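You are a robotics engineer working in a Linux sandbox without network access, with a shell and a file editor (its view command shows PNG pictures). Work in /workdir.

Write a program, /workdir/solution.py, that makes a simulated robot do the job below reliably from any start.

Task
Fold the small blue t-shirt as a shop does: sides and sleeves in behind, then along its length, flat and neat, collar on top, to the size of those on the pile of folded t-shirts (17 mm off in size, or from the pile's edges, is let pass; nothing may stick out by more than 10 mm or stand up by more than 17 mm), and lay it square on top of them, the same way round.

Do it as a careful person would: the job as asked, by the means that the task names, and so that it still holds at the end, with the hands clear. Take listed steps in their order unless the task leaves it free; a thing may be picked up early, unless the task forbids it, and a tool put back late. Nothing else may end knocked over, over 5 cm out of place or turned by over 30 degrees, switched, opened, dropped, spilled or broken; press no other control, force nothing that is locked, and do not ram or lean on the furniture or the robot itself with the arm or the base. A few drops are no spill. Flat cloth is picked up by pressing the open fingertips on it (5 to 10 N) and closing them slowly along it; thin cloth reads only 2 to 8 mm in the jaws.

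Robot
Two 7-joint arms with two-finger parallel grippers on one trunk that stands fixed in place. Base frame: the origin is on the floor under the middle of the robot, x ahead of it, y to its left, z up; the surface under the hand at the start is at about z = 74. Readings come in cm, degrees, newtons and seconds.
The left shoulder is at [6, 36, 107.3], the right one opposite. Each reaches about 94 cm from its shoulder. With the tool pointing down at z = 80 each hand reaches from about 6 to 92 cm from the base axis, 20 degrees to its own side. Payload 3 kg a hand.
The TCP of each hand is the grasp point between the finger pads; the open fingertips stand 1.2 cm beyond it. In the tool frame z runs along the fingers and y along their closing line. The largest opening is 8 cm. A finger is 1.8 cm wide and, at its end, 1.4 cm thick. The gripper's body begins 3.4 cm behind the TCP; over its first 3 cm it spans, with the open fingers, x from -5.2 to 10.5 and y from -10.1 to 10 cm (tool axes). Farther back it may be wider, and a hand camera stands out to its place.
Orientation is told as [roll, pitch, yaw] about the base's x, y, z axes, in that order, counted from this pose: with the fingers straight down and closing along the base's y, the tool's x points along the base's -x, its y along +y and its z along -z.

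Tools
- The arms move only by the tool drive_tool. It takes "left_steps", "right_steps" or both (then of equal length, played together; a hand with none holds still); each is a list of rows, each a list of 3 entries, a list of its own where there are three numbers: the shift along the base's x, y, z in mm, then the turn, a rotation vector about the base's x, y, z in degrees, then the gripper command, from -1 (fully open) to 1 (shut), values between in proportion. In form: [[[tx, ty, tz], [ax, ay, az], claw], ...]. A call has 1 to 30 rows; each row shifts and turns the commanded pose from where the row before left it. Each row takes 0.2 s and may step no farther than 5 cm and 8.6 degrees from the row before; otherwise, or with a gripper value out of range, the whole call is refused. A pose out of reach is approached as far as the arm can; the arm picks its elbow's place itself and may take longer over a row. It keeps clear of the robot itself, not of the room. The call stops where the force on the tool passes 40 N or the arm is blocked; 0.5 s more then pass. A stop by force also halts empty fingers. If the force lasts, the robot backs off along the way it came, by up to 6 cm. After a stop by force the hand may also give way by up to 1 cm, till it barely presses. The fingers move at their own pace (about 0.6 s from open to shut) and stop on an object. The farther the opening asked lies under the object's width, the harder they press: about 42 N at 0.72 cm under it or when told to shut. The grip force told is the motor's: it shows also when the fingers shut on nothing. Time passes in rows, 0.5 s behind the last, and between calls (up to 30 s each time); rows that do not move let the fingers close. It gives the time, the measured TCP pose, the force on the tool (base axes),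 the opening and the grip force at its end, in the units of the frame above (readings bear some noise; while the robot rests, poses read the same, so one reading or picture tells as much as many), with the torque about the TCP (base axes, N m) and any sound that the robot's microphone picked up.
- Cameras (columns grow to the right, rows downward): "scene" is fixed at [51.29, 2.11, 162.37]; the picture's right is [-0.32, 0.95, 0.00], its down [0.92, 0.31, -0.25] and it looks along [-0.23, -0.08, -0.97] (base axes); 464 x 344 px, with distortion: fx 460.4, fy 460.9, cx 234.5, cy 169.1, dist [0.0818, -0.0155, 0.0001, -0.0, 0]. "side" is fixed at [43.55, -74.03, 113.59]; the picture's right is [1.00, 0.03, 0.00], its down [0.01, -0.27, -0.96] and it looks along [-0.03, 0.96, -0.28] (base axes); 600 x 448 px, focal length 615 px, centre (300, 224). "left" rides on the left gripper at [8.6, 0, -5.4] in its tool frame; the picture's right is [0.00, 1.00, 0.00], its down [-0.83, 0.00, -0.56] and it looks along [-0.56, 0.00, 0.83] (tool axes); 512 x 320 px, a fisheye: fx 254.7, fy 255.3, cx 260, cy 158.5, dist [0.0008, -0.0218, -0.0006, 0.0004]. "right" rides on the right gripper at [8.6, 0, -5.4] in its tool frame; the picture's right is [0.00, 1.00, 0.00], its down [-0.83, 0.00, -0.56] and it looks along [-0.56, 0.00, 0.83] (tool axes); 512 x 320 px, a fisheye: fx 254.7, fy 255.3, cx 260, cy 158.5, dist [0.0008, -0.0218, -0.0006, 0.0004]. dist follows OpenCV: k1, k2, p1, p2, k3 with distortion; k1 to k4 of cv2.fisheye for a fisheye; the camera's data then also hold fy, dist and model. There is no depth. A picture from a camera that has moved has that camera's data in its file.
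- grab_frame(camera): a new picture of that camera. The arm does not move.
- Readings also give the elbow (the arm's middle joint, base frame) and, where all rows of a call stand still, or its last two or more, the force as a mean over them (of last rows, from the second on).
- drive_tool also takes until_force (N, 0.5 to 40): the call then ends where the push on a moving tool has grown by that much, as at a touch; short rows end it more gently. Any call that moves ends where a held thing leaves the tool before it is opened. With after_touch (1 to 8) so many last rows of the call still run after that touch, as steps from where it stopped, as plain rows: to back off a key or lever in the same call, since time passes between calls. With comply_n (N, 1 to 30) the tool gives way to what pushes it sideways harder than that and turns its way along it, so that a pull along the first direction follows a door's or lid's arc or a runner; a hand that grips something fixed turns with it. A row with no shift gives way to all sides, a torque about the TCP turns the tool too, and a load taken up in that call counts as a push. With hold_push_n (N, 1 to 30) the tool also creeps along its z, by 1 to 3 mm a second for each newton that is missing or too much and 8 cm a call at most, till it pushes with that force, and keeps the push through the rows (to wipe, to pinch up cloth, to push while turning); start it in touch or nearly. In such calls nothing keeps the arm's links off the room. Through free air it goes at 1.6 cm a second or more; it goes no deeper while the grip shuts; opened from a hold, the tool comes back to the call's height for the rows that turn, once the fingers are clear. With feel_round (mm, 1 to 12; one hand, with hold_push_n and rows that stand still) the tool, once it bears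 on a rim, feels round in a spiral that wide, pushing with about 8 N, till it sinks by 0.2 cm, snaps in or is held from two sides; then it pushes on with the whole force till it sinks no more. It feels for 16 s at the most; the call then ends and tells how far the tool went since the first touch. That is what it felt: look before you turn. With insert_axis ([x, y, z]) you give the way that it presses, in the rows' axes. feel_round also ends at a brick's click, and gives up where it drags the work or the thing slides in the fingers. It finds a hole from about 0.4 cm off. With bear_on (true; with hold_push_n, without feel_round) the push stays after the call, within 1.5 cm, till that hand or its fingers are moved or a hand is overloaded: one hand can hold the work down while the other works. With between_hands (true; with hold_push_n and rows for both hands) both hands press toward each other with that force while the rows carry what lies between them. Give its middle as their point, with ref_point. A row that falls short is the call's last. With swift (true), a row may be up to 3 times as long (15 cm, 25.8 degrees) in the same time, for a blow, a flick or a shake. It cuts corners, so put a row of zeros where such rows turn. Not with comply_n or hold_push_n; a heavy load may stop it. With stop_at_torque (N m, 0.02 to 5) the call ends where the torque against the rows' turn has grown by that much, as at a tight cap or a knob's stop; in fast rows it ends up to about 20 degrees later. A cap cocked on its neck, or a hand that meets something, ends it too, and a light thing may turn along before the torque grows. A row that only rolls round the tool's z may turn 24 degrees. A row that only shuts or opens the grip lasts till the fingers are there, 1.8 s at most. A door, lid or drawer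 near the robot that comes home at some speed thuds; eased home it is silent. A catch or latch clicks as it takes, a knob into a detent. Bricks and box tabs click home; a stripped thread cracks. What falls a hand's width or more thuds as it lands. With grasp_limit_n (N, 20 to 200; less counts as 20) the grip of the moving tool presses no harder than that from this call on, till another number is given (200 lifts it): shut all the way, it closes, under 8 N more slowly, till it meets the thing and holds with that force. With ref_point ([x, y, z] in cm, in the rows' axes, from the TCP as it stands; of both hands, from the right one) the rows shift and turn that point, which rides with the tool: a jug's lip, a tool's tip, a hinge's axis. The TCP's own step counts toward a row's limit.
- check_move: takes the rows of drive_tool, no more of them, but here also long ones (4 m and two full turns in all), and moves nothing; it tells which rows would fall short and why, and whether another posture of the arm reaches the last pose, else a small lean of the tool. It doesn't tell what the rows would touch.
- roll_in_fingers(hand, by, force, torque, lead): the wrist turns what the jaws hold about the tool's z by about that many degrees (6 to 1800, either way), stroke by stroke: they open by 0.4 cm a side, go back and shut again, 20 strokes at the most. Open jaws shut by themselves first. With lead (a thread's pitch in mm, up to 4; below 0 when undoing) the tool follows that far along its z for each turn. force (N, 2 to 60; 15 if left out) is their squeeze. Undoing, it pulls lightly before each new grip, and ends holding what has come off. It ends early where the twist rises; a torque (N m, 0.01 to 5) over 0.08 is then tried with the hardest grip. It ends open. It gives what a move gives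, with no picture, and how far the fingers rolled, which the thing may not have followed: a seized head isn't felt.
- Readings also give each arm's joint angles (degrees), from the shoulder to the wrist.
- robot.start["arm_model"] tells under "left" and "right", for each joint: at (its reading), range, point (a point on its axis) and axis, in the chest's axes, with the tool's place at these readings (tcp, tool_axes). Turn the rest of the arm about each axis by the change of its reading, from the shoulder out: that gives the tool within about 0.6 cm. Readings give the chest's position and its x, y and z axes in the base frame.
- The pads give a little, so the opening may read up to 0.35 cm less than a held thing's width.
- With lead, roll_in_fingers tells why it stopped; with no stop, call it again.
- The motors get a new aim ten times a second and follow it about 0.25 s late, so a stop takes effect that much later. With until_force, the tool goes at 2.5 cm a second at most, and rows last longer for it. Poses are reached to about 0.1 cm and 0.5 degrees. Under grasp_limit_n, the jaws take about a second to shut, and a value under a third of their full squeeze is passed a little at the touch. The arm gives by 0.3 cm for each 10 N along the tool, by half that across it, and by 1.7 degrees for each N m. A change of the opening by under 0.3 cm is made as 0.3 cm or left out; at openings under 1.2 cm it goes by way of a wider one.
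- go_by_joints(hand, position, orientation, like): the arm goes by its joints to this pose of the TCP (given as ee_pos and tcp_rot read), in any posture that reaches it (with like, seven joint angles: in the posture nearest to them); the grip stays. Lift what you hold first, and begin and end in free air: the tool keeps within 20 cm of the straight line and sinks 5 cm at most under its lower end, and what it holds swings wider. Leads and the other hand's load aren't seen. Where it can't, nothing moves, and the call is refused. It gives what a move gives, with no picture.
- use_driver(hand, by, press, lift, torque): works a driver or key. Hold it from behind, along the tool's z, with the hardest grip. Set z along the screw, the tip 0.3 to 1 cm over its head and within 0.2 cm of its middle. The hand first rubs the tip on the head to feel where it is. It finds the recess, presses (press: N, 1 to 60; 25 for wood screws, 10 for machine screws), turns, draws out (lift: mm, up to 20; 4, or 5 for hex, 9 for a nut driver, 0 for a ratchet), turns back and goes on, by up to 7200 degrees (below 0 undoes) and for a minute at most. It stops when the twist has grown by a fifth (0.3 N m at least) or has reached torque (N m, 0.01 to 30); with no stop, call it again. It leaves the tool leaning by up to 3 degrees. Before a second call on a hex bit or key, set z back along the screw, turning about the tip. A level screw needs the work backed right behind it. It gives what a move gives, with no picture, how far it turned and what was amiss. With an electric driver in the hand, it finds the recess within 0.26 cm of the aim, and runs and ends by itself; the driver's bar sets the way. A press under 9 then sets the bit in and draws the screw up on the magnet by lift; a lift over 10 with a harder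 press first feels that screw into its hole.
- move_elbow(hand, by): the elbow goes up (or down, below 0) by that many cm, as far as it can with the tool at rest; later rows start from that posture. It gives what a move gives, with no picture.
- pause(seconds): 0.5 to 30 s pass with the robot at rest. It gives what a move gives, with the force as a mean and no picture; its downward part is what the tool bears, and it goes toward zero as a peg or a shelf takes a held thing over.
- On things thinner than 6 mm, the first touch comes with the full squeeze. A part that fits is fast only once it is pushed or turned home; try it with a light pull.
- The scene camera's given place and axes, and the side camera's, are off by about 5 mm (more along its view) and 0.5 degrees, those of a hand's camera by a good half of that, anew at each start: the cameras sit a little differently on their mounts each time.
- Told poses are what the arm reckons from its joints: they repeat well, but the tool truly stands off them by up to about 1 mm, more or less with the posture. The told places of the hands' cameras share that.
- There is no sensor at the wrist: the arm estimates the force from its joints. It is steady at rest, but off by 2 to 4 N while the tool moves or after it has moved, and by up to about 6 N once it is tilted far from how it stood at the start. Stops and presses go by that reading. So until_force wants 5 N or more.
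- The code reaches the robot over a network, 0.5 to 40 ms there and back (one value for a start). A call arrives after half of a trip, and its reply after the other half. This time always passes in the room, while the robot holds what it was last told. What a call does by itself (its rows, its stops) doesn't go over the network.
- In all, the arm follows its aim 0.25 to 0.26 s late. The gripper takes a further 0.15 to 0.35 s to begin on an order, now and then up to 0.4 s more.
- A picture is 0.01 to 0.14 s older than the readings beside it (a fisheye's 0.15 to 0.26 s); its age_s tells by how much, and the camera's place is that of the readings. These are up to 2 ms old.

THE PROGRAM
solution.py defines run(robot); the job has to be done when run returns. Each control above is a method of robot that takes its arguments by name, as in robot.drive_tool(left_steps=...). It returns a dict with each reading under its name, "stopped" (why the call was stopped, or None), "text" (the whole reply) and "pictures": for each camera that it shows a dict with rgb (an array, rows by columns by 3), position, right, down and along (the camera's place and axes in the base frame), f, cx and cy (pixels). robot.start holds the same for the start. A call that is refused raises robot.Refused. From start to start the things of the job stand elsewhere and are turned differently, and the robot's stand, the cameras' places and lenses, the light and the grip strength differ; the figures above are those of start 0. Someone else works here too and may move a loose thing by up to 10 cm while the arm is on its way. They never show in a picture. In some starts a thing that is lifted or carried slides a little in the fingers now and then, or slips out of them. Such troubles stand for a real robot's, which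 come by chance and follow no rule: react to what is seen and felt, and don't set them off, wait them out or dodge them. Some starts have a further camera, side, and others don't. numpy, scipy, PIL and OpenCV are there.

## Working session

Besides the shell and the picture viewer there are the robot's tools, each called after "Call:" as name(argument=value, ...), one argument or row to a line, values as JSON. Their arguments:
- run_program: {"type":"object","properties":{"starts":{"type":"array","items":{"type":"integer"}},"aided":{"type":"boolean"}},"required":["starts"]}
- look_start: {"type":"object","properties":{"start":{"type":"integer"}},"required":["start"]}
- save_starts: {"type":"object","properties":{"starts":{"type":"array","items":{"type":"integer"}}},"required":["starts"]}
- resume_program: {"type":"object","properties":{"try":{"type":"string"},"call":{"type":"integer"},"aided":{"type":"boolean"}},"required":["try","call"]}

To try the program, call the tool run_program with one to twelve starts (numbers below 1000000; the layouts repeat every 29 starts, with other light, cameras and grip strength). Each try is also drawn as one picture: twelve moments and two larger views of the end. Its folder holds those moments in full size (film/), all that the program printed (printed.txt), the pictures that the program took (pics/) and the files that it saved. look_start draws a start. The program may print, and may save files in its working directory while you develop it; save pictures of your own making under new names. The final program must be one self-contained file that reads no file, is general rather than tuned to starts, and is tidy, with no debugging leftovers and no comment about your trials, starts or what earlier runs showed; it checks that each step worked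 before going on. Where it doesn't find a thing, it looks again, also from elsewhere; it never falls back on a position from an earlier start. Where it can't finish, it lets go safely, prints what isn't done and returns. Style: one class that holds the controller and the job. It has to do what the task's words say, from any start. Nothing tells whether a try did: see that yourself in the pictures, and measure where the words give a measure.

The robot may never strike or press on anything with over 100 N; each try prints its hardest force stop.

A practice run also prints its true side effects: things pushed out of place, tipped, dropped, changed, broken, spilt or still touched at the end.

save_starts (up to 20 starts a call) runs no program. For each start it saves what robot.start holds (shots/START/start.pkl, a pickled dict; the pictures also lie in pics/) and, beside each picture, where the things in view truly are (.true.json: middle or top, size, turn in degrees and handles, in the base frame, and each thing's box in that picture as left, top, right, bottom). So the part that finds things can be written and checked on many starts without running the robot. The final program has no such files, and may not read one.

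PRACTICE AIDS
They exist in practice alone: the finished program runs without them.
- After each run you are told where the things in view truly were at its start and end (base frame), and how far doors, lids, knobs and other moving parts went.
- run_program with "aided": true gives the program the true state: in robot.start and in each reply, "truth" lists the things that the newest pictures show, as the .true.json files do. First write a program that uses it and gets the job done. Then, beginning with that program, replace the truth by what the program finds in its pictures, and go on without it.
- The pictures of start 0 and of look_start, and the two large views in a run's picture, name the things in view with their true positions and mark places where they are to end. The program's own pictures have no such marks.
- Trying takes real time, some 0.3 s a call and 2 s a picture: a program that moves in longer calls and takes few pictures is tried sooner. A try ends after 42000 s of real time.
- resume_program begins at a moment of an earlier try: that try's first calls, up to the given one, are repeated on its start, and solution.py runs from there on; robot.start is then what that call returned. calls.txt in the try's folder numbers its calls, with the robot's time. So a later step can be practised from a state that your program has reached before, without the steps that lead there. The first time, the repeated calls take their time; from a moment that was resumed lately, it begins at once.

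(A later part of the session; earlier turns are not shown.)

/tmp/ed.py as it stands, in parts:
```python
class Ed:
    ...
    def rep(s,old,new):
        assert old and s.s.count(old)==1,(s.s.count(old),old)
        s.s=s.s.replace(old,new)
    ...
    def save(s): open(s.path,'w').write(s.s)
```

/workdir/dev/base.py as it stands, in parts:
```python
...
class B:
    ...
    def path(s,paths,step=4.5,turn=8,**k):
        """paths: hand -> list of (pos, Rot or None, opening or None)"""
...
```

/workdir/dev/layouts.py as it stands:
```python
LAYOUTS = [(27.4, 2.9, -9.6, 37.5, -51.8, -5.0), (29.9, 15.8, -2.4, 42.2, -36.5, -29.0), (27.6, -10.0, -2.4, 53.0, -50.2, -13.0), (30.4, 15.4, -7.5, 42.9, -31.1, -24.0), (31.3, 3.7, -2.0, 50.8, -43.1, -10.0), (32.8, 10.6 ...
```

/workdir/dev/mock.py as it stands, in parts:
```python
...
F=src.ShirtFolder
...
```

```bash
cd /workdir && cat dev/tail.py dev/var.py dev/ed.py dev/skew.py && cat dev/mock.py
```

```text
import os, pickle, time, traceback
START = int(os.getcwd().split('start')[-1]) if 'start' in os.getcwd() else 0
np.set_printoptions(precision=2, suppress=True, linewidth=250)
def log(*a):
    with open('log.txt', 'a') as f: print(*[round(float(x), 2) if isinstance(x, (float, np.floating)) else np.array(x) if isinstance(x, (list, tuple)) and x and isinstance(x[0], (float, np.floating)) else x for x in a], file=f)
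class Dev(ShirtFolder):
    n = 0; truth = None; LIMIT = None; PATS = ()
    def snap(self, tag, *cams):
        out = []
        for c in cams:
            try: r = self.robot.grab_frame(camera=c)
            except Exception: continue
            p = r['pictures'][c]; out.append(self.corrected(c, p)); self.truth = r.get('truth')
            pickle.dump(out[-1], open(f'{self.n:02d}{tag}_{c}.pkl', 'wb')); cv2.imwrite(f'{self.n:02d}{tag}_{c}.png', p['rgb'][..., ::-1])
        self.n += 1
        return out
    def look(self, *cams):
        out = self.snap('look', *cams); log('  look', self.n - 1)
        for t in self.truth or []:
            if 'red t' in t['name']: log('  Tred', t['centre'], t['yaw'] + 90)
            if 'blue t' in t['name']: log('  Tblue', t['centre'], t['own_corners'], t['neck'], 'top', t['top_z'], t['corners'])
        return out
    def show(self, hands, stopped):
        s = self.state
        log('  t=%.1f' % s['t'], stopped or '', *['|%s %s err%s F%s o%.2f g%.0f' % (h[0], s[h+'_ee_pos'], self.place_of(h)-self.sent[h][0], s[h+'_contact_force'], s[h+'_opening'], s[h+'_grasp_force']) for h in hands])
        log('    J', *['%s %s' % (s[h+'_elbow'], s[h+'_joint angles']) for h in hands])
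    def drive(self, rows, **o):
        if self.LIMIT and not o: o['grasp_limit_n'] = self.LIMIT
        stopped = super().drive(rows, **o); self.show(rows, stopped)
        if stopped and 'hold_push_n' not in o: log('STOP', {h: p[-1] for h, p in rows.items()}, stopped, self.state['text'][600:1200].replace('\n', ' / '))
        return stopped
    def raise_elbow(self, hand):
        t = self.state['t']; super().raise_elbow(hand)
        if self.state['t'] != t: log('elbow', hand); self.show([hand], self.state['stopped'])
    def pinch(self, grips, *a, **k):
        r = super().pinch(grips, *a, **k); log('pinch', [(self.state[h+'_opening'], self.state[h+'_grasp_force']) for h in grips]); return r
    def fit(self, points, frame):
        f, m = super().fit(points, frame)
        if len(points): b = self.outside(self.shape(), self.to_local(f, points)); log('fit', len(self.folded), f, m, 'stray', np.percentile(np.append(b[b < 18], 0), 98))
        return f, m
    def beyond_packet(self, points):
        b = super().beyond_packet(points); log('corner', len(points), np.percentile(np.abs(b), 70), np.median(b)); return b
def logged(name):
    def f(self, *a, **k):
        try: r = getattr(ShirtFolder, name)(self, *a, **k)
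        except ShirtFolder.Trouble as e: log(name, 'RAISED', repr(e)); raise
        log(name, *[x for x in a if isinstance(x, str)], *([x for x in r if not isinstance(x, dict)] if isinstance(r, tuple) else [r])); return r
    setattr(Dev, name, f)
for name in 'feel measure_folded better_place staging_place side_is_in length_is_folded lies_on_pile fold_side fold_length lay_on_pile square_up'.split(): logged(name)
def run(robot):
    d = Dev(robot); d.__dict__.update(VARIANTS.get(START, {})); log(VARIANTS.get(START, {}))
    try:
        d.run()
        if d.PATS and d.packet is not None and d.alike(d.packet, d.pile):
            path = []
            for along in d.PATS:
                over = d.pose(d.to_base(d.packet, (along, 0)), d.rise + 0.9, d.packet[2], 6.0)
                path += [d.changed(over, up=up) for up in (3.5, 1, 0.3, 0, 0, 3.5)]
            d.travel(right=path[0]); d.move(right=path); d.measure_packet()
    except Exception as e: log('EXC', traceback.format_exc(limit=-4)); print('EXC', repr(e)[:150])
    d.snap('end', 'side', 'scene')
P=(-4,0,4)
VARIANTS={59:dict(LIMIT=35),89:dict(PATS=P),94:dict(LIMIT=35,PATS=P),75:dict(LIMIT=35),111:dict(PATS=P),93:dict(LIMIT=35,PATS=P),69:dict(PATS=P),58:dict(LIMIT=35)}
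class Ed:
    def __init__(s,path): s.path=path; s.s=open(path).read()
    def rep(s,old,new):
        assert old and s.s.count(old)==1,(s.s.count(old),old)
        s.s=s.s.replace(old,new)
    def block(s,start,end,new):
        assert s.s.count(start)==1 and s.s.count(end)==1,(start,end,s.s.count(start),s.s.count(end))
        a,b=s.s.index(start),s.s.index(end); assert a<b
        s.s=s.s[:a]+new+s.s[b:]
    def save(s): open(s.path,'w').write(s.s)
import sys,re,numpy as np,ast
np.set_printoptions(precision=1,suppress=True,linewidth=200)
def R(a): a=np.radians(a); return np.array([[np.cos(a),-np.sin(a)],[np.sin(a),np.cos(a)]])
def nums(l): return np.array([float(x) for x in re.findall(r'-?\d+\.?\d*',l)])
for d in sys.argv[1:]:
    T=None; off=None; red=None; out=[]; strip=None
    for l in open(d+'/log.txt'):
        if 'Tblue' in l: v=nums(l); T=dict(c=v[:3],own=v[3:15].reshape(4,3),neck=v[15:18],top=v[18],cor=v[19:31].reshape(4,3))
        if 'Tred' in l: red=nums(l)
        if (l.startswith('square_up') or l.startswith('strip [')) and T and np.linalg.norm(T['neck'][:2]-T['own'][0,:2])>35 and np.linalg.norm(nums(l)[:2]-T['own'][:2,:2].mean(0))<4:
            strip=nums(l); loc=lambda p:(p[...,:2]-strip[:2])@R(strip[2]); off=loc(T['own'][:2]).mean(0)[1]; s0=f"strip w{strip[-2:]} neck{loc(T['neck'])} hem{loc(T['own'][:2]).ravel()} slv{loc(T['own'][2:]).ravel()}"
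        if l.startswith('measure_folded blue') or l.startswith('blue ['):
            v=nums(l); k=(T['neck'][:2]-T['own'][:2,:2].mean(0))@R(v[2]); out.append(f"[{v[3]:.1f}x{v[4]:.1f} k{k[1]-off:+.1f} a{k[0]:.1f} z{T['top']-74:.1f}]"); last=v
    if not out: continue
    print(d,s0); print('    ',*out)
    loc=lambda p:(p[...,:2]-red[:2])@R(red[3])
    print('     seen centre',loc(last),'dhead %.1f'%(last[2]-red[3]),'corners',*loc(T['cor']),'neck',loc(T['neck']))
# offline dry run with synthetic pictures and perfect arms: catches exceptions, prints plans, reach and hand distances
import sys; sys.path[:0]=['/workdir','/workdir/dev']
import src, time, pickle, cv2, numpy as np, traceback
from scipy.spatial.transform import Rotation as Ro
exec(open('/workdir/dev/layouts.py').read())
FRONT=[20,20,20,20,25,30,20,30,30,20,20,20,20,20,25,25,20,20,30,35,20,25,25,20,20,20,25,30,20]
np.set_printoptions(precision=1,suppress=True,linewidth=200)
F=src.ShirtFolder
def tb(f,l):
    c,s=np.cos(np.radians(f[2])),np.sin(np.radians(f[2])); return np.asarray(l)@np.array([[c,s],[-s,c]])+f[:2]
def tl(f,p):
    c,s=np.cos(np.radians(f[2])),np.sin(np.radians(f[2])); return (p-f[:2])@np.array([[c,-s],[s,c]])
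def inpoly(loc,poly):
    m=np.zeros((1200,1200),'u1'); cv2.fillPoly(m,[np.round(poly[:,::-1]*10+600).astype('i4')],1)
    i=np.clip(np.round(loc*10+600),0,1199).astype(int); return m[i[...,0],i[...,1]]>0
OUT=np.vstack([F.HALF_OUTLINE,F.HALF_OUTLINE[::-1]*(1,-1)])
def pk(l,w):
    h=np.array([(-l/2,0),(-l/2,w/2),(l/2-2,w/2),(l/2-1.4,7),(l/2,5.4),(l/2-1.6,0)]); return np.vstack([h,h[::-1]*(1,-1)])
class Refused(Exception): pass
class R:
    Refused=Refused
    def __init__(s,n):
        s.n=n; s.calls=[]; s.real=pickle.load(open(f'/workdir/shots/{n}/start.pkl','rb')); s.t=0
        s.h={h:[np.array(s.real[h+'_ee_pos'],float),Ro.from_euler('xyz',s.real[h+'_tcp_rot'],degrees=True),8.0] for h in F.HANDS}
        s.shirt=np.array(LAYOUTS[n][:3]); s.pile=np.array(LAYOUTS[n][3:]); s.folded=set(); s.packet=None; s.floor=0
        s.start={**s.real}; s.far={h:(0,0) for h in F.HANDS}; s.near={h:(99,0) for h in F.HANDS}; s.gap=(99,0); s.tag=''
    def read(s,stopped=None):
        d={'t':s.t,'stopped':stopped}
        for h,(p,r,o) in s.h.items():
            d.update({h+'_ee_pos':list(p),h+'_tcp_rot':list(r.as_euler('xyz',degrees=True)),h+'_opening':max(o,0.3),h+'_grasp_force':30*(o<.3),h+'_elbow':list((p+F.SHOULDER[h])/2),h+'_contact_force':[0,0,0],h+'_joint angles':[0]*7})
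        return d
    def drive_tool(s,left_steps=None,right_steps=None,until_force=None,**k):
        st={h:v for h,v in (('left',left_steps),('right',right_steps)) if v}
        n=len(next(iter(st.values()))); assert 1<=n<=30 and all(len(v)==n for v in st.values())
        s.calls.append((s.tag,[]))
        for i in range(n):
            s.t+=.2
            for h,v in st.items():
                a,b,c=v[i]; assert np.linalg.norm(a)<=50 and np.linalg.norm(b)<=8.6 and -1<=c<=1,(a,b,c)
                s.h[h]=[s.h[h][0]+np.array(a)/10,Ro.from_rotvec(b,degrees=True)*s.h[h][1],4*(1-c)]
                p,r,_=s.h[h]; o=(p-F.SHOULDER[h])*(1,1,0); w=p+r.apply((0,0,20.7))-8.8*o/np.linalg.norm(o); d=np.linalg.norm(w-F.SHOULDER[h])
                s.far[h]=max(s.far[h],(round(d,1),s.tag),key=lambda x:x[0]); s.near[h]=min(s.near[h],(round(d,1),s.tag),key=lambda x:x[0])
                if until_force:
                    z=75.3+4.1*(np.abs(tl(s.pile,p[:2]))<(11,9)).all()
                    if p[2]<z: p[2]=z; s.t+=.5; return s.read('touch')
            s.calls[-1][1].append([np.r_[p,r.as_quat()] for p,r,_ in s.h.values()])
            pts=[np.array([p+r.apply((x,y,z)) for x in(-10.5,-5,0,5) for y in np.linspace(-10,10,5) for z in (3.4,10)]+[p]) for p,r,_ in s.h.values()]
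            s.gap=min(s.gap,(round(np.linalg.norm(pts[0][:,None]-pts[1],axis=2).min(),1),s.tag),key=lambda x:x[0])
        s.t+=.5
        if k.get('hold_push_n'):
            h=next(iter(st)); p=s.h[h][0]; p[2]=75.5+3.9*(np.abs(tl(s.pile,p[:2]))<(11,9)).all(); return {**s.read(),h+'_contact_force':[0,0,6]}
        return s.read()
    def move_elbow(s,**k): return s.read()
    def grab_frame(s,camera):
        if camera not in s.h or s.t==0: return {**s.read(),'pictures':{camera:s.real['pictures'][camera]}}
        p,r,_=s.h[camera]; T=lambda v:r.apply(np.array(v)*(-1,1,-1))
        pic=dict(position=p+T((8.6,0,-5.4)),right=T((0,1,0)),down=T((-.829,0,-.559)),along=T((-.559,0,.829)),f=255,cx=256,cy=160,model='fisheye',dist=[0]*4)
        u,v=np.meshgrid((np.arange(512)-256)/255,(np.arange(320)-160)/255); th=np.hypot(u,v)+1e-9
        ray=(np.sin(th)/th)[...,None]*(u[...,None]*pic['right']+v[...,None]*pic['down'])+np.cos(th)[...,None]*pic['along']
        hit=lambda z:pic['position'][:2]+ray[...,:2]*((z-pic['position'][2])/np.minimum(ray[...,2],-1e-3))[...,None]
        im=np.zeros((320,512,3),'u1')+(150,150,120); q=hit(74); fx=FRONT[s.n]
        im[(q[...,0]>fx)&(q[...,0]<fx+75)&(q[...,1]<55)&(q[...,1]>-72)&~((q[...,0]>fx+66)&(q[...,1]<-42))]=(200,150,85)
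        im[inpoly(tl(s.pile,hit(77.2)),pk(21.6,17.7))]=(190,70,65)
        if s.packet is None:
            l=tl(s.shirt,hit(74.3)); m=inpoly(l,OUT)
            for h in s.folded: m&=l[...,1]*F.SIDE[h]<9.4
        else: m=inpoly(tl(s.packet,hit(75+s.floor)),pk(22.6,18.9))
        im[m]=(50,105,160); im[250:,190:225]=40; im[250:,290:325]=40
        pic['rgb']=im.astype('u1'); return {**s.read(),'pictures':{camera:pic}}
class M(F):
    def camera_offset(s,h): return 0.0
    def slide(s,frame,goals,*a):
        s.robot.tag='slide'; super().slide(frame,goals,*a); r=s.robot
        if r.packet is None: r.shirt=goals[-1].copy()
        else: r.packet=goals[-1]+(0,0,-.04*(goals[-1][2]-frame[2]))
    def turn_over(s,axis,creases,*a):
        r=s.robot; r.tag='turn%d'%axis; super().turn_over(axis,creases,*a)
        if axis: r.folded.add('left' if creases['left']>0 else 'right')
        else: r.packet=np.append(tb(r.shirt,(10,0)),r.shirt[2]+180)
    def let_go(s,onward,*a,**k):
        r=s.robot; r.tag='letgo%d'%len(onward); super().let_go(onward,*a,**k); r.tag='after'
        if len(onward)==1: r.packet=r.pile.copy(); r.floor=4.2
    def pinch(s,*a): s.robot.tag='pinch'; super().pinch(*a); s.robot.tag='carry'
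    def better_place(s,o,strain):
        g=super().better_place(o,strain)
        if g is not None: print('    better',len(s.folded),s.shirt,'%.1f'%strain(s.shirt),'->',g,'%.1f'%strain(g))
        return g
    def staging_place(s):
        g=super().staging_place(); print('    stage',g,'bend %.0f'%(g[2]-s.pile[2])); return g
V=len(sys.argv)==2
for n in map(int,sys.argv[1:]) if sys.argv[1:] else range(29):
    r=R(n); t=time.time()
    try: M(r).run()
    except Exception as e: traceback.print_exc(limit=-3)
    pickle.dump(r.calls,open(f'/tmp/calls{n}.pkl','wb'))
    print(n,'t=%.0f cpu %.0f'%(r.t,time.time()-t),'far',*[f'{v[0]}{v[1]}' for v in r.far.values()],'near',*[f'{v[0]}{v[1]}' for v in r.near.values()],'gap',*r.gap,flush=True)
```

```bash
cd /workdir && ls runs | tail -30; cat runs/017_start100/log.txt | tail -40; cat runs/017_start100/calls.txt | tail -20
```

```text
011_start31
011_start35
011_start36
011_start42
011_start53
011_start56
012_start30
012_start46
012_start48
012_start60
012_start64
012_start65
012_start71
012_start82
013_start82
014_start82
015_start82
016_start0
017_start100
017_start111
017_start58
017_start59
017_start61
017_start69
017_start75
017_start77
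017_start85
017_start89
017_start93
017_start94
  t=70.0  |l [63.51, 20.93, 87.26] err[ 0.01 -0.13  0.08] F[0.8, 0.2, -0.2] o0.22 g18 |r [31.74, 25.16, 79.51] err[-0.1   0.07  0.11] F[1.0, 1.1, -0.2] o0.33 g8
    J [26.71, 34.78, 132.49] [-4.4, 25.3, 19.4, 117.3, -13.0, 39.5, 14.6] [19.29, -12.1, 125.12] [57.9, 42.5, 10.0, 99.7, -10.6, 38.4, 82.6]
  t=72.1  |l [61.57, 8.56, 77.06] err[-0.03 -0.19  0.09] F[-0.2, -1.8, -1.6] o0.22 g18 |r [31.13, 21.12, 76.4] err[-0.1  -0.    0.13] F[1.3, 1.4, 0.7] o0.33 g8
    J [31.71, 28.51, 126.11] [11.8, 40.6, 14.2, 109.4, -17.5, 32.2, 38.5] [19.61, -12.69, 125.7] [57.0, 41.2, 9.1, 108.4, -11.4, 31.1, 82.6]
  t=74.2  |l [61.63, 5.91, 84.07] err[-0.02 -0.14  0.1 ] F[-1.0, -0.2, -1.2] o3.03 g0 |r [30.74, 18.5, 83.41] err[-0.08  0.05  0.14] F[1.3, 0.5, -0.1] o3.03 g0
    J [29.2, 28.69, 129.11] [11.4, 34.1, 17.9, 108.3, -15.5, 40.0, 39.1] [17.81, -16.81, 130.89] [54.5, 29.3, 11.0, 116.6, -9.2, 34.8, 80.7]
fold_side left None
  t=76.9  |l [58.68, 26.97, 101.61] err[-0.09 -0.14  0.13] F[1.1, 1.0, -1.7] o4.03 g0 |r [38.91, -2.2, 101.71] err[-0.14  0.03  0.23] F[0.0, 0.5, -0.1] o4.03 g0
    J [18.49, 35.3, 137.5] [-9.7, 8.2, 20.1, 115.0, -2.5, 69.4, 2.7] [9.6, -32.02, 139.51] [31.7, -5.2, 10.8, 131.8, 11.7, 61.3, 44.7]
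  look 10
  Tblue [51.5 12.6 74.6] [[28.6, 12.2, 75.7], [29.6, 19.1, 75.8], [61.3, 6.8, 76.1], [62.6, 16.3, 75.1]] [71.5  9.7 74.2] top 76.9 [[69.6, 1.2, 75.2], [72.5, 17.8, 74.5], [30.1, 25.1, 74.4], [27.5, 6.5, 74.2]]
  Tred [ 38.6 -30.   77.1] 11.0
fit 2 [28.34 16.16 -8.69] 0.98 stray 0.97
side_is_in left True
better_place [32.84 11.66 -8.69]
  t=79.5  |l [60.98, 10.98, 82.67] err[ 0.02 -0.2   0.05] F[-0.1, -0.1, -1.6] o7.96 g0 |r [37.14, 14.87, 82.76] err[-0.09  0.07  0.14] F[0.2, 1.0, 0.1] o7.99 g0
    J [28.9, 30.69, 130.01] [6.7, 32.0, 17.8, 114.6, -16.3, 36.0, 26.5] [19.88, -17.91, 130.68] [49.0, 29.7, 9.4, 116.9, -8.5, 34.0, 73.0]
  t=83.5  |l [65.44, 6.55, 83.73] err[-0.02 -0.13  0.11] F[1.5, -0.2, -0.5] o7.96 g0 |r [41.65, 10.37, 83.75] err[-0.08  0.07  0.13] F[1.7, 1.1, 0.0] o7.99 g0
    J [27.91, 22.41, 127.31] [34.8, 37.8, -9.3, 100.5, 8.5, 42.5, 12.2] [20.91, -20.32, 131.79] [42.9, 27.0, 9.4, 119.9, -7.7, 33.4, 66.3]
  t=85.5 a hand fell short |l [65.46, 9.97, 83.76] err[0. 0. 0.] F[0.5, -0.3, -2.1] o7.96 g0 |r [41.66, 9.33, 83.84] err[0. 0. 0.] F[1.1, 0.1, -0.3] o7.99 g0
    J [25.81, 19.21, 127.19] [48.8, 39.2, -27.4, 103.4, 24.9, 43.6, -0.6] [20.7, -20.81, 132.2] [42.2, 25.8, 9.4, 121.6, -7.5, 32.8, 65.5]
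STOP {'left': array([ 64.76,  21.96,  95.17, -98.69,   0.  ,   0.  ,   4.6 ]), 'right': array([60.22, -7.7 , 95.17, 81.31,  0.  ,  0.  ,  4.6 ])} a hand fell short , approached as far as the arm can: row 1 (row 1: the arm would meet the other arm; short by 2.6 cm and 0.0 degrees) / left joints allow a turn about the tool's z of: [10.0, -90.0] / right joints allow a turn about the tool's z of: [90.0, -40.0] / chest position: [0.01, 0.01, 107.3] / chest axes: [[1.0, 0.0, 0.0], [0.0, 1.0, 0.0], [0.0, 0.0, 1.0]]
  t=87.0 a hand fell short |l [65.52, 10.13, 83.7] err[0. 0. 0.] F[-0.1, -0.1, -3.0] o7.96 g0 |r [41.68, 9.07, 83.81] err[0. 0. 0.] F[1.1, 1.4, -0.5] o7.99 g0
    J [25.6, 18.79, 127.02] [50.1, 39.7, -29.0, 103.3, 26.5, 44.0, -1.7] [20.7, -20.99, 132.3] [42.0, 25.6, 9.4, 122.1, -7.4, 32.6, 65.4]
STOP {'left': array([65.46, 20.38, 83.9 , -8.69,  0.  ,  0.  ,  8.  ]), 'right': array([41.73, -4.49, 83.9 , -8.69,  0.  ,  0.  ,  8.  ])} a hand fell short ach, approached as far as the arm can: row 1 (row 1: the arm would meet the other arm; short by 2.5 cm and 0.0 degrees) / left joints allow a turn about the tool's z of: [0.0, -70.0] / right joints allow a turn about the tool's z of: [100.0, 0.0] / chest position: [0.01, 0.01, 107.3] / chest axes: [[1.0, 0.0, 0.0], [0.0, 1.0, 0.0], [0.0, 0.0, 1.0]]
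  t=87.9 a hand fell short |l [65.36, 10.08, 83.7] err[0. 0. 0.] F[-0.2, 0.9, -3.4] o7.96 g0 |r [41.68, 9.07, 83.81] err[0. 0. 0.] F[0.7, 1.5, -0.2] o7.99 g0
    J [25.19, 18.4, 127.01] [51.7, 39.9, -30.6, 103.9, 28.3, 43.6, -2.2] [20.7, -20.99, 132.3] [42.0, 25.6, 9.4, 122.1, -7.4, 32.6, 65.4]
STOP {'left': array([65.46, 20.38, 83.9 , -8.69,  0.  ,  0.  ,  8.  ]), 'right': array([41.73, -4.49, 83.9 , -8.69,  0.  ,  0.  ,  8.  ])} a hand fell short ch, approached as far as the arm can: row 1 (row 1: the arm would meet the other arm; short by 2.5 cm and 0.0 degrees) / left joints allow a turn about the tool's z of: [0.0, -70.0] / right joints allow a turn about the tool's z of: [100.0, 0.0] / chest position: [0.01, 0.0, 107.3] / chest axes: [[1.0, 0.0, 0.0], [0.0, 1.0, 0.0], [0.0, 0.0, 1.0]]
fold_length RAISED Mishap('a hand fell short')
  t=89.7  |l [65.34, 10.13, 92.65] err[-0.02  0.05 -0.05] F[0.6, -1.6, -1.7] o3.03 g0
    J [22.7, 20.79, 130.9] [54.3, 30.8, -34.4, 103.9, 21.7, 51.6, 1.6]
  t=91.4 a hand fell short |r [41.66, 9.07, 89.84] err[0. 0. 0.] F[0.5, 0.2, 0.1] o2.96 g0
    J [18.29, -23.19, 134.69] [41.0, 18.5, 10.7, 122.1, -5.3, 39.5, 63.9]
STOP {'right': array([41.68,  9.07, 92.81, -8.6 ,  0.14,  0.28,  3.  ])} a hand fell short reach, approached as far as the arm can: row 6 (row 6: the arm would meet the other arm; short by 3.0 cm and 0.0 degrees) / right joints allow a turn about the tool's z of: [60.0, -150.0] / chest position: [0.02, 0.01, 107.3] / chest axes: [[1.0, 0.0, -0.0001], [0.0, 1.0, 0.0], [0.0001, 0.0, 1.0]]
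  t=92.3 a hand fell short |r [41.65, 9.06, 89.88] err[0. 0. 0.] F[0.4, 0.4, -0.3] o2.96 g0
    J [18.29, -23.19, 134.69] [41.0, 18.4, 10.8, 122.1, -5.2, 39.6, 63.9]
STOP {'right': array([41.68,  9.07, 92.81, -8.6 ,  0.14,  0.28,  3.  ])} a hand fell short each, approached as far as the arm can: row 2 (row 2: the arm would meet the other arm; short by 2.9 cm and 0.0 degrees) / right joints allow a turn about the tool's z of: [60.0, -10.0] / chest position: [0.01, 0.01, 107.3] / chest axes: [[1.0, 0.0, 0.0], [0.0, 1.0, 0.0], [0.0, 0.0, 1.0]]
  t=93.2 a hand fell short |r [41.65, 9.06, 89.79] err[0. 0. 0.] F[0.3, 0.2, -0.3] o2.96 g0
    J [18.39, -23.2, 134.68] [41.0, 18.5, 10.7, 122.1, -5.3, 39.5, 63.9]
STOP {'right': array([41.68,  9.07, 92.81, -8.6 ,  0.14,  0.28,  3.  ])} a hand fell short each, approached as far as the arm can: row 2 (row 2: the arm would meet the other arm; short by 3.0 cm and 0.0 degrees) / right joints allow a turn about the tool's z of: [60.0, -100.0] / chest position: [0.01, 0.01, 107.3] / chest axes: [[1.0, 0.0, 0.0], [0.0, 1.0, 0.0], [0.0, 0.0, 1.0]]
44 59.1 s grab_frame
45 61.4 s drive_tool
46 68.1 s drive_tool
47 70.0 s drive_tool
48 72.1 s drive_tool
49 74.2 s drive_tool
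50 76.9 s drive_tool
51 76.9 s grab_frame
52 77.0 s grab_frame
53 79.5 s drive_tool
54 83.5 s drive_tool
55 85.5 s drive_tool
56 87.0 s drive_tool
57 87.9 s drive_tool
58 89.7 s drive_tool
59 91.4 s drive_tool
60 92.3 s drive_tool
61 93.2 s drive_tool
62 93.3 s grab_frame
63 93.3 s grab_frame
```

```bash
cd /workdir && cp src.py dev/src_v4.py && python - <<'E'
import sys; sys.path.insert(0,'dev')
from ed import Ed
e=Ed('dev/mock.py')
e.rep("class Refused(Exception): pass","""def arm(h,p,r):
    S=F.SHOULDER[h]; o=(p-S)*(1,1,0); o/=np.linalg.norm(o); top=p+r.apply((0,0,20.7)); W=top-8.8*o; d=min(np.linalg.norm(W-S),71.9); u=(W-S)/np.linalg.norm(W-S)
    a=(32.7**2-39.3**2+d*d)/(2*d); v=np.array([0,0,1.])-u[2]*u; v/=np.linalg.norm(v); E=S+a*u+np.sqrt(max(32.7**2-a*a,0))*v
    return np.vstack([np.linspace(S,E,8),np.linspace(E,W,20),np.linspace(W,top,5),np.linspace(top,p+r.apply((0,0,6)),6)])
class Refused(Exception): pass""")
e.rep("s.gap=(99,0); s.tag=''","s.gap=(99,0); s.tag=''; s.arms={}")
e.rep("        s.t+=.5\n        if k.get","            A=[arm(h,p,r) for h,(p,r,_) in s.h.items()]; g=np.linalg.norm(A[0][:,None]-A[1],axis=2).min(); s.arms[s.tag+str(len(s.folded))]=min(s.arms.get(s.tag+str(len(s.folded)),99),g)\n        s.t+=.5\n        if k.get")
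e.rep("'gap',*r.gap,flush=True)","'gap',*r.gap,'ARMS',*[f'{k}:{v:.1f}' for k,v in r.arms.items() if v<15],flush=True)")
e.save()
E
nproc; (for i in 0 1 2 3; do python dev/mock.py $(seq $i 4 28) > /tmp/mock$i.txt 2>&1 & done; wait); cat /tmp/mock?.txt | grep -v 'The shirt lies' | grep ARMS | sort -n
```

```text
2
0 t=113 cpu 6 far 65.2pinch 60.6letgo2 near 24.4after 24.0carry gap 5.0 pinch ARMS letgo22:15.0 pinch2:15.0 turn02:15.0
1 t=128 cpu 8 far 66.2pinch 69.1letgo2 near 24.0after 18.8letgo1 gap 5.0 pinch ARMS letgo22:15.0 slide2:11.4 pinch2:15.0 turn02:15.0
2 t=115 cpu 10 far 69.0letgo2 64.7slide near 27.3after 24.2after gap 5.0 pinch ARMS slide2:13.9 pinch2:15.0 turn02:15.0
3 t=117 cpu 10 far 66.5pinch 69.2letgo2 near 24.0after 19.6letgo1 gap 5.0 pinch ARMS letgo22:15.0 slide2:11.0 pinch2:15.0 turn02:15.0
4 t=111 cpu 11 far 65.7pinch 68.4slide near 24.4after 26.4letgo1 gap 5.0 pinch ARMS letgo22:15.0 pinch2:15.0 turn02:15.0
5 t=118 cpu 7 far 64.7pinch 69.5pinch near 24.0after 29.3letgo1 gap 5.0 turn0 ARMS letgo21:14.5 letgo22:15.0 turn02:15.0
6 t=122 cpu 10 far 67.7pinch 69.1letgo2 near 24.0after 35.1letgo1 gap 2.7 slide ARMS slide0:14.1 after1:14.7 letgo22:15.0 after2:14.6 slide2:9.5 pinch2:15.0 turn02:15.0
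7 t=123 cpu 4 far 66.7pinch 69.5pinch near 24.0after 30.2letgo1 gap 5.0 turn0 ARMS letgo21:14.4
8 t=118 cpu 10 far 69.7pinch 69.2pinch near 25.4after 28.6after gap 5.0 pinch ARMS letgo21:14.6 turn11:15.0 letgo22:13.7
9 t=118 cpu 10 far 63.5letgo2 64.2pinch near 27.5after 24.0carry gap 5.0 pinch ARMS
10 t=118 cpu 6 far 62.6pinch 69.0letgo2 near 24.0after 23.8letgo1 gap 5.0 pinch ARMS letgo22:15.0 slide2:13.6 pinch2:15.0 turn02:15.0
11 t=118 cpu 4 far 68.0pinch 69.0letgo2 near 24.0after 24.0letgo1 gap 3.1 slide ARMS after1:14.6 after2:14.4 slide2:9.6
12 t=117 cpu 7 far 55.3pinch 69.4pinch near 24.0after 28.3letgo1 gap 5.0 pinch ARMS letgo21:14.8 letgo22:15.0 pinch2:15.0 turn02:15.0
13 t=122 cpu 7 far 66.4pinch 69.1letgo2 near 24.0after 20.7letgo1 gap 5.0 pinch ARMS letgo22:15.0 slide2:10.9 pinch2:15.0 turn02:15.0
14 t=109 cpu 7 far 69.2pinch 65.3pinch near 27.5after 24.0carry gap 5.0 pinch ARMS
15 t=108 cpu 9 far 66.5pinch 69.5pinch near 25.9after 29.0after gap 5.0 pinch ARMS turn10:14.6 letgo21:13.2 letgo22:15.0 pinch2:15.0 turn02:15.0
16 t=112 cpu 7 far 66.5pinch 62.5slide near 26.9after 24.0letgo2 gap 5.0 pinch ARMS letgo22:15.0 pinch2:15.0 turn02:15.0
17 t=118 cpu 8 far 63.8pinch 62.2pinch near 27.0after 24.1letgo1 gap 5.0 pinch ARMS letgo22:15.0 pinch2:15.0 turn02:15.0
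18 t=117 cpu 7 far 67.8pinch 69.1pinch near 24.7after 32.8letgo1 gap 5.0 pinch ARMS letgo21:13.3 letgo22:15.0 slide2:12.6 pinch2:15.0 turn02:15.0
19 t=110 cpu 8 far 69.5pinch 71.5pinch near 24.7after 32.7after gap 5.0 turn0 ARMS turn10:14.2 letgo21:12.3 turn11:14.8 letgo22:13.3
20 t=117 cpu 8 far 63.3pinch 64.5pinch near 24.8after 22.8letgo1 gap 5.0 pinch ARMS letgo22:15.0 slide2:14.6 pinch2:15.0 turn02:15.0
21 t=110 cpu 8 far 68.3pinch 67.6letgo2 near 24.0after 31.8after gap 5.0 pinch ARMS after1:15.0 letgo22:13.5 after2:14.5 pinch2:15.0 turn02:15.0
22 t=108 cpu 7 far 67.6pinch 67.9letgo2 near 24.2after 29.0letgo1 gap 5.0 pinch ARMS letgo22:14.7 pinch2:15.0
23 t=116 cpu 8 far 63.8pinch 62.2pinch near 27.0after 24.4letgo2 gap 5.0 pinch ARMS letgo22:15.0 pinch2:15.0 turn02:15.0
24 t=117 cpu 5 far 59.9pinch 66.2pinch near 24.0after 30.4letgo2 gap 4.2 slide ARMS
25 t=111 cpu 7 far 69.7pinch 63.6slide near 24.0after 29.3after gap 4.5 after ARMS after1:13.7 pinch1:14.5 turn11:14.7 letgo22:12.6 after2:13.1 pinch2:15.0 turn02:15.0
26 t=110 cpu 7 far 69.2pinch 69.2pinch near 25.0after 29.3after gap 5.0 pinch ARMS letgo21:14.6 letgo22:14.3 pinch2:15.0 turn02:15.0
27 t=121 cpu 6 far 69.0pinch 70.2pinch near 24.0after 31.5after gap 5.0 turn0 ARMS letgo21:13.5 letgo22:14.0 turn02:15.0
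28 t=117 cpu 3 far 62.0pinch 64.7pinch near 26.6after 24.0carry gap 5.0 pinch ARMS letgo22:15.0 pinch2:15.0 turn02:15.0
```

```bash
cd /workdir && python dev/skew.py runs/017_start{89,75,77,85,58} && grep -h "pinch \[" runs/017_start{89,75,77,85,58,111,100,93,69,61}/log.txt | tr '\n' ' ' | fold -w 220; cat runs/017_start89/printed.txt | tail; ls runs/017_start89
```

```text
runs/017_start89 strip w[18.5 17.8] neck[43.7 -0. ] hem[ 1.4 -2.9  1.   2.9] slv[34.8 -4.3 34.7  4.5]
     [23.3x18.8 k+0.9 a3.3 z3.4] [22.4x19.1 k+0.6 a3.2 z3.0] [22.5x19.1 k+0.6 a3.1 z3.0] [22.6x20.2 k-1.3 a2.2 z7.2] [22.6x20.2 k-1.4 a2.3 z7.1]
     seen centre [-0.1 -0.4] dhead 1.0 corners [  9.1 -10.5] [9.3 8.4] [-11.2   8.7] [-10.6  -9.5] neck [10.2 -1.4]
runs/017_start75 strip w[18.6 18.3] neck[43.4 -0.6] hem[ 0.7 -2.6  1.3  1.9] slv[34.8 -5.1 33.9  5.1]
     [21.6x18.0 k+0.5 a1.5 z3.7] [21.5x18.2 k+0.4 a1.5 z3.4] [21.7x18.3 k+0.4 a1.6 z3.3] [21.3x19.6 k-1.2 a0.8 z7.4]
     seen centre [-0.7  0.3] dhead 6.1 corners [ 8.7 -8. ] [ 7.9 11.7] [-11.8   8.7] [-9.9 -9.3] neck [8.6 1.2]
runs/017_start77 strip w[19.5 18.5] neck[43.5 -0.6] hem[ 0.8 -2.8  0.7  3.3] slv[34.  -4.3 33.8  4.7]
     [22.5x20.0 k+2.2 a2.2 z3.2] [23.6x20.2 k+2.3 a4.8 z3.1] [23.3x20.2 k+2.3 a4.8 z3.1] [24.0x19.9 k+1.1 a4.5 z7.3]
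     seen centre [-0.4 -0.6] dhead 1.1 corners [-11.9  -9.8] [ 9.2 -9.6] [9.6 9.1] [-12.2   8.8] neck [10.1  0.5]
runs/017_start85 strip w[19.5 18.9] neck[43.3 -0.5] hem[ 0.1 -3.7  0.7  3.1] slv[34.4 -5.1 33.8  5.1]
     [24.0x19.4 k+1.4 a3.5 z3.5] [23.4x19.7 k+1.2 a3.5 z3.2] [23.5x19.8 k+1.2 a3.5 z3.2] [23.7x20.6 k+0.2 a3.3 z7.3]
     seen centre [-1.1 -0.7] dhead 3.0 corners [-11.3 -10.1] [ 9.2 -9.3] [8.6 9.3] [-12.1   8.5] neck [9.7 0.4]
runs/017_start58 strip w[18.6 17.9] neck[43.2 -0.2] hem[ 0.4 -2.6  1.   2.4] slv[34.2 -4.9 33.3  6. ]
     [22.5x18.7 k+2.0 a1.9 z3.7] [22.0x18.7 k+1.9 a2.1 z3.7] [22.1x18.8 k+1.9 a2.1 z3.7] [22.4x19.1 k+0.5 a1.8 z7.3]
     seen centre [-1.4 -0.2] dhead 6.0 corners [-10.8 -10. ] [ 9.1 -7.4] [ 6.8 10.4] [-12.3   8.3] neck [8.6 1.4]
pinch [(0.37, 34.3), (0.22, 33.9)] pinch [(0.22, 33.5), (0.3, 8.8)] pinch [(0.78, 5.6), (0.48, 9.3)] pinch [(0.59, 18.7)] pinch [(0.35, 43.9), (0.22, 44.3)] pinch [(0.22, 43.3), (0.35, 38.5)] pinch [(0.42, 42.0), (0.38, 
33.2)] pinch [(0.38, 43.7)] pinch [(0.42, 9.8), (0.21, 39.9)] pinch [(0.28, 10.8), (0.28, 40.3)] pinch [(0.38, 40.2), (0.42, 40.1)] pinch [(0.56, 30.9)] pinch [(0.35, 40.2), (0.3, 4.5)] pinch [(0.25, 40.2), (0.34, 8.9)] 
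pinch [(0.4, 40.3), (0.42, 40.0)] pinch [(0.55, 40.0)] pinch [(0.34, 9.6), (0.32, 5.2)] pinch [(0.24, 33.1), (0.3, 33.1)] pinch [(0.43, 20.8), (0.34, 33.1)] pinch [(0.66, 24.2)] pinch [(0.36, 18.3), (0.23, 29.3)] pinch [
(0.31, 4.9), (0.42, 28.8)] pinch [(0.29, 5.1), (0.14, 0.8)] pinch [(0.0, 20.7), (0.0, 22.3)] pinch [(0.0, 22.7), (0.0, 21.0)] pinch [(0.0, 20.5), (0.0, 21.6)] pinch [(0.0, 22.1), (0.0, 20.1)] pinch [(0.0, 21.9), (0.0, 20
.1)] pinch [(0.0, 22.2), (0.0, 21.9)] pinch [(0.0, 23.0), (0.0, 22.4)] pinch [(0.0, 21.0), (0.0, 22.5)] pinch [(0.0, 22.7), (0.0, 22.0)] pinch [(0.0, 23.3), (0.0, 21.9)] pinch [(0.0, 20.7), (0.0, 21.9)] pinch [(0.0, 22.7
), (0.0, 20.1)] pinch [(0.37, 6.9), (0.22, 36.1)] pinch [(0.22, 17.8), (0.33, 8.2)] pinch [(0.36, 6.7), (0.27, 8.7)] pinch [(0.28, 8.6), (0.29, 37.3)] pinch [(0.27, 16.5), (0.27, 9.7)] pinch [(0.27, 14.0), (0.3, 6.2)] pi
nch [(0.3, 28.7), (0.29, 6.7)] pinch [(0.29, 7.2), (0.26, 29.1)] The shirt lies on the pile, folded to 22.6 by 20.2 cm; the pile measures 23.2 by 19.2 cm.
00look_left.pkl
00look_left.png
00look_right.pkl
00look_right.png
00look_scene.pkl
00look_scene.png
00look_side.pkl
00look_side.png
01look_left.pkl
01look_left.png
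01look_right.pkl
01look_right.png
01look_scene.pkl
01look_scene.png
01look_side.pkl
01look_side.png
02look_left.pkl
02look_left.png
02look_right.pkl
02look_right.png
03look_right.pkl
03look_right.png
04look_right.pkl
04look_right.png
05look_left.pkl
05look_left.png
05look_right.pkl
05look_right.png
06look_left.pkl
06look_left.png
06look_right.pkl
06look_right.png
07look_left.pkl
07look_left.png
07look_right.pkl
07look_right.png
08look_left.pkl
08look_left.png
08look_right.pkl
08look_right.png
09look_left.pkl
09look_left.png
09look_right.pkl
09look_right.png
10look_left.pkl
10look_left.png
10look_right.pkl
10look_right.png
11look_right.pkl
11look_right.png
12look_right.pkl
12look_right.png
13look_right.pkl
13look_right.png
14look_right.pkl
14look_right.png
15look_right.pkl
15look_right.png
16look_right.pkl
16look_right.png
17look_right.pkl
17look_right.png
18look_right.pkl
18look_right.png
19end_scene.pkl
19end_scene.png
19end_side.pkl
19end_side.png
calls.txt
film
film.png
log.txt
pics
printed.txt
solution.py
```

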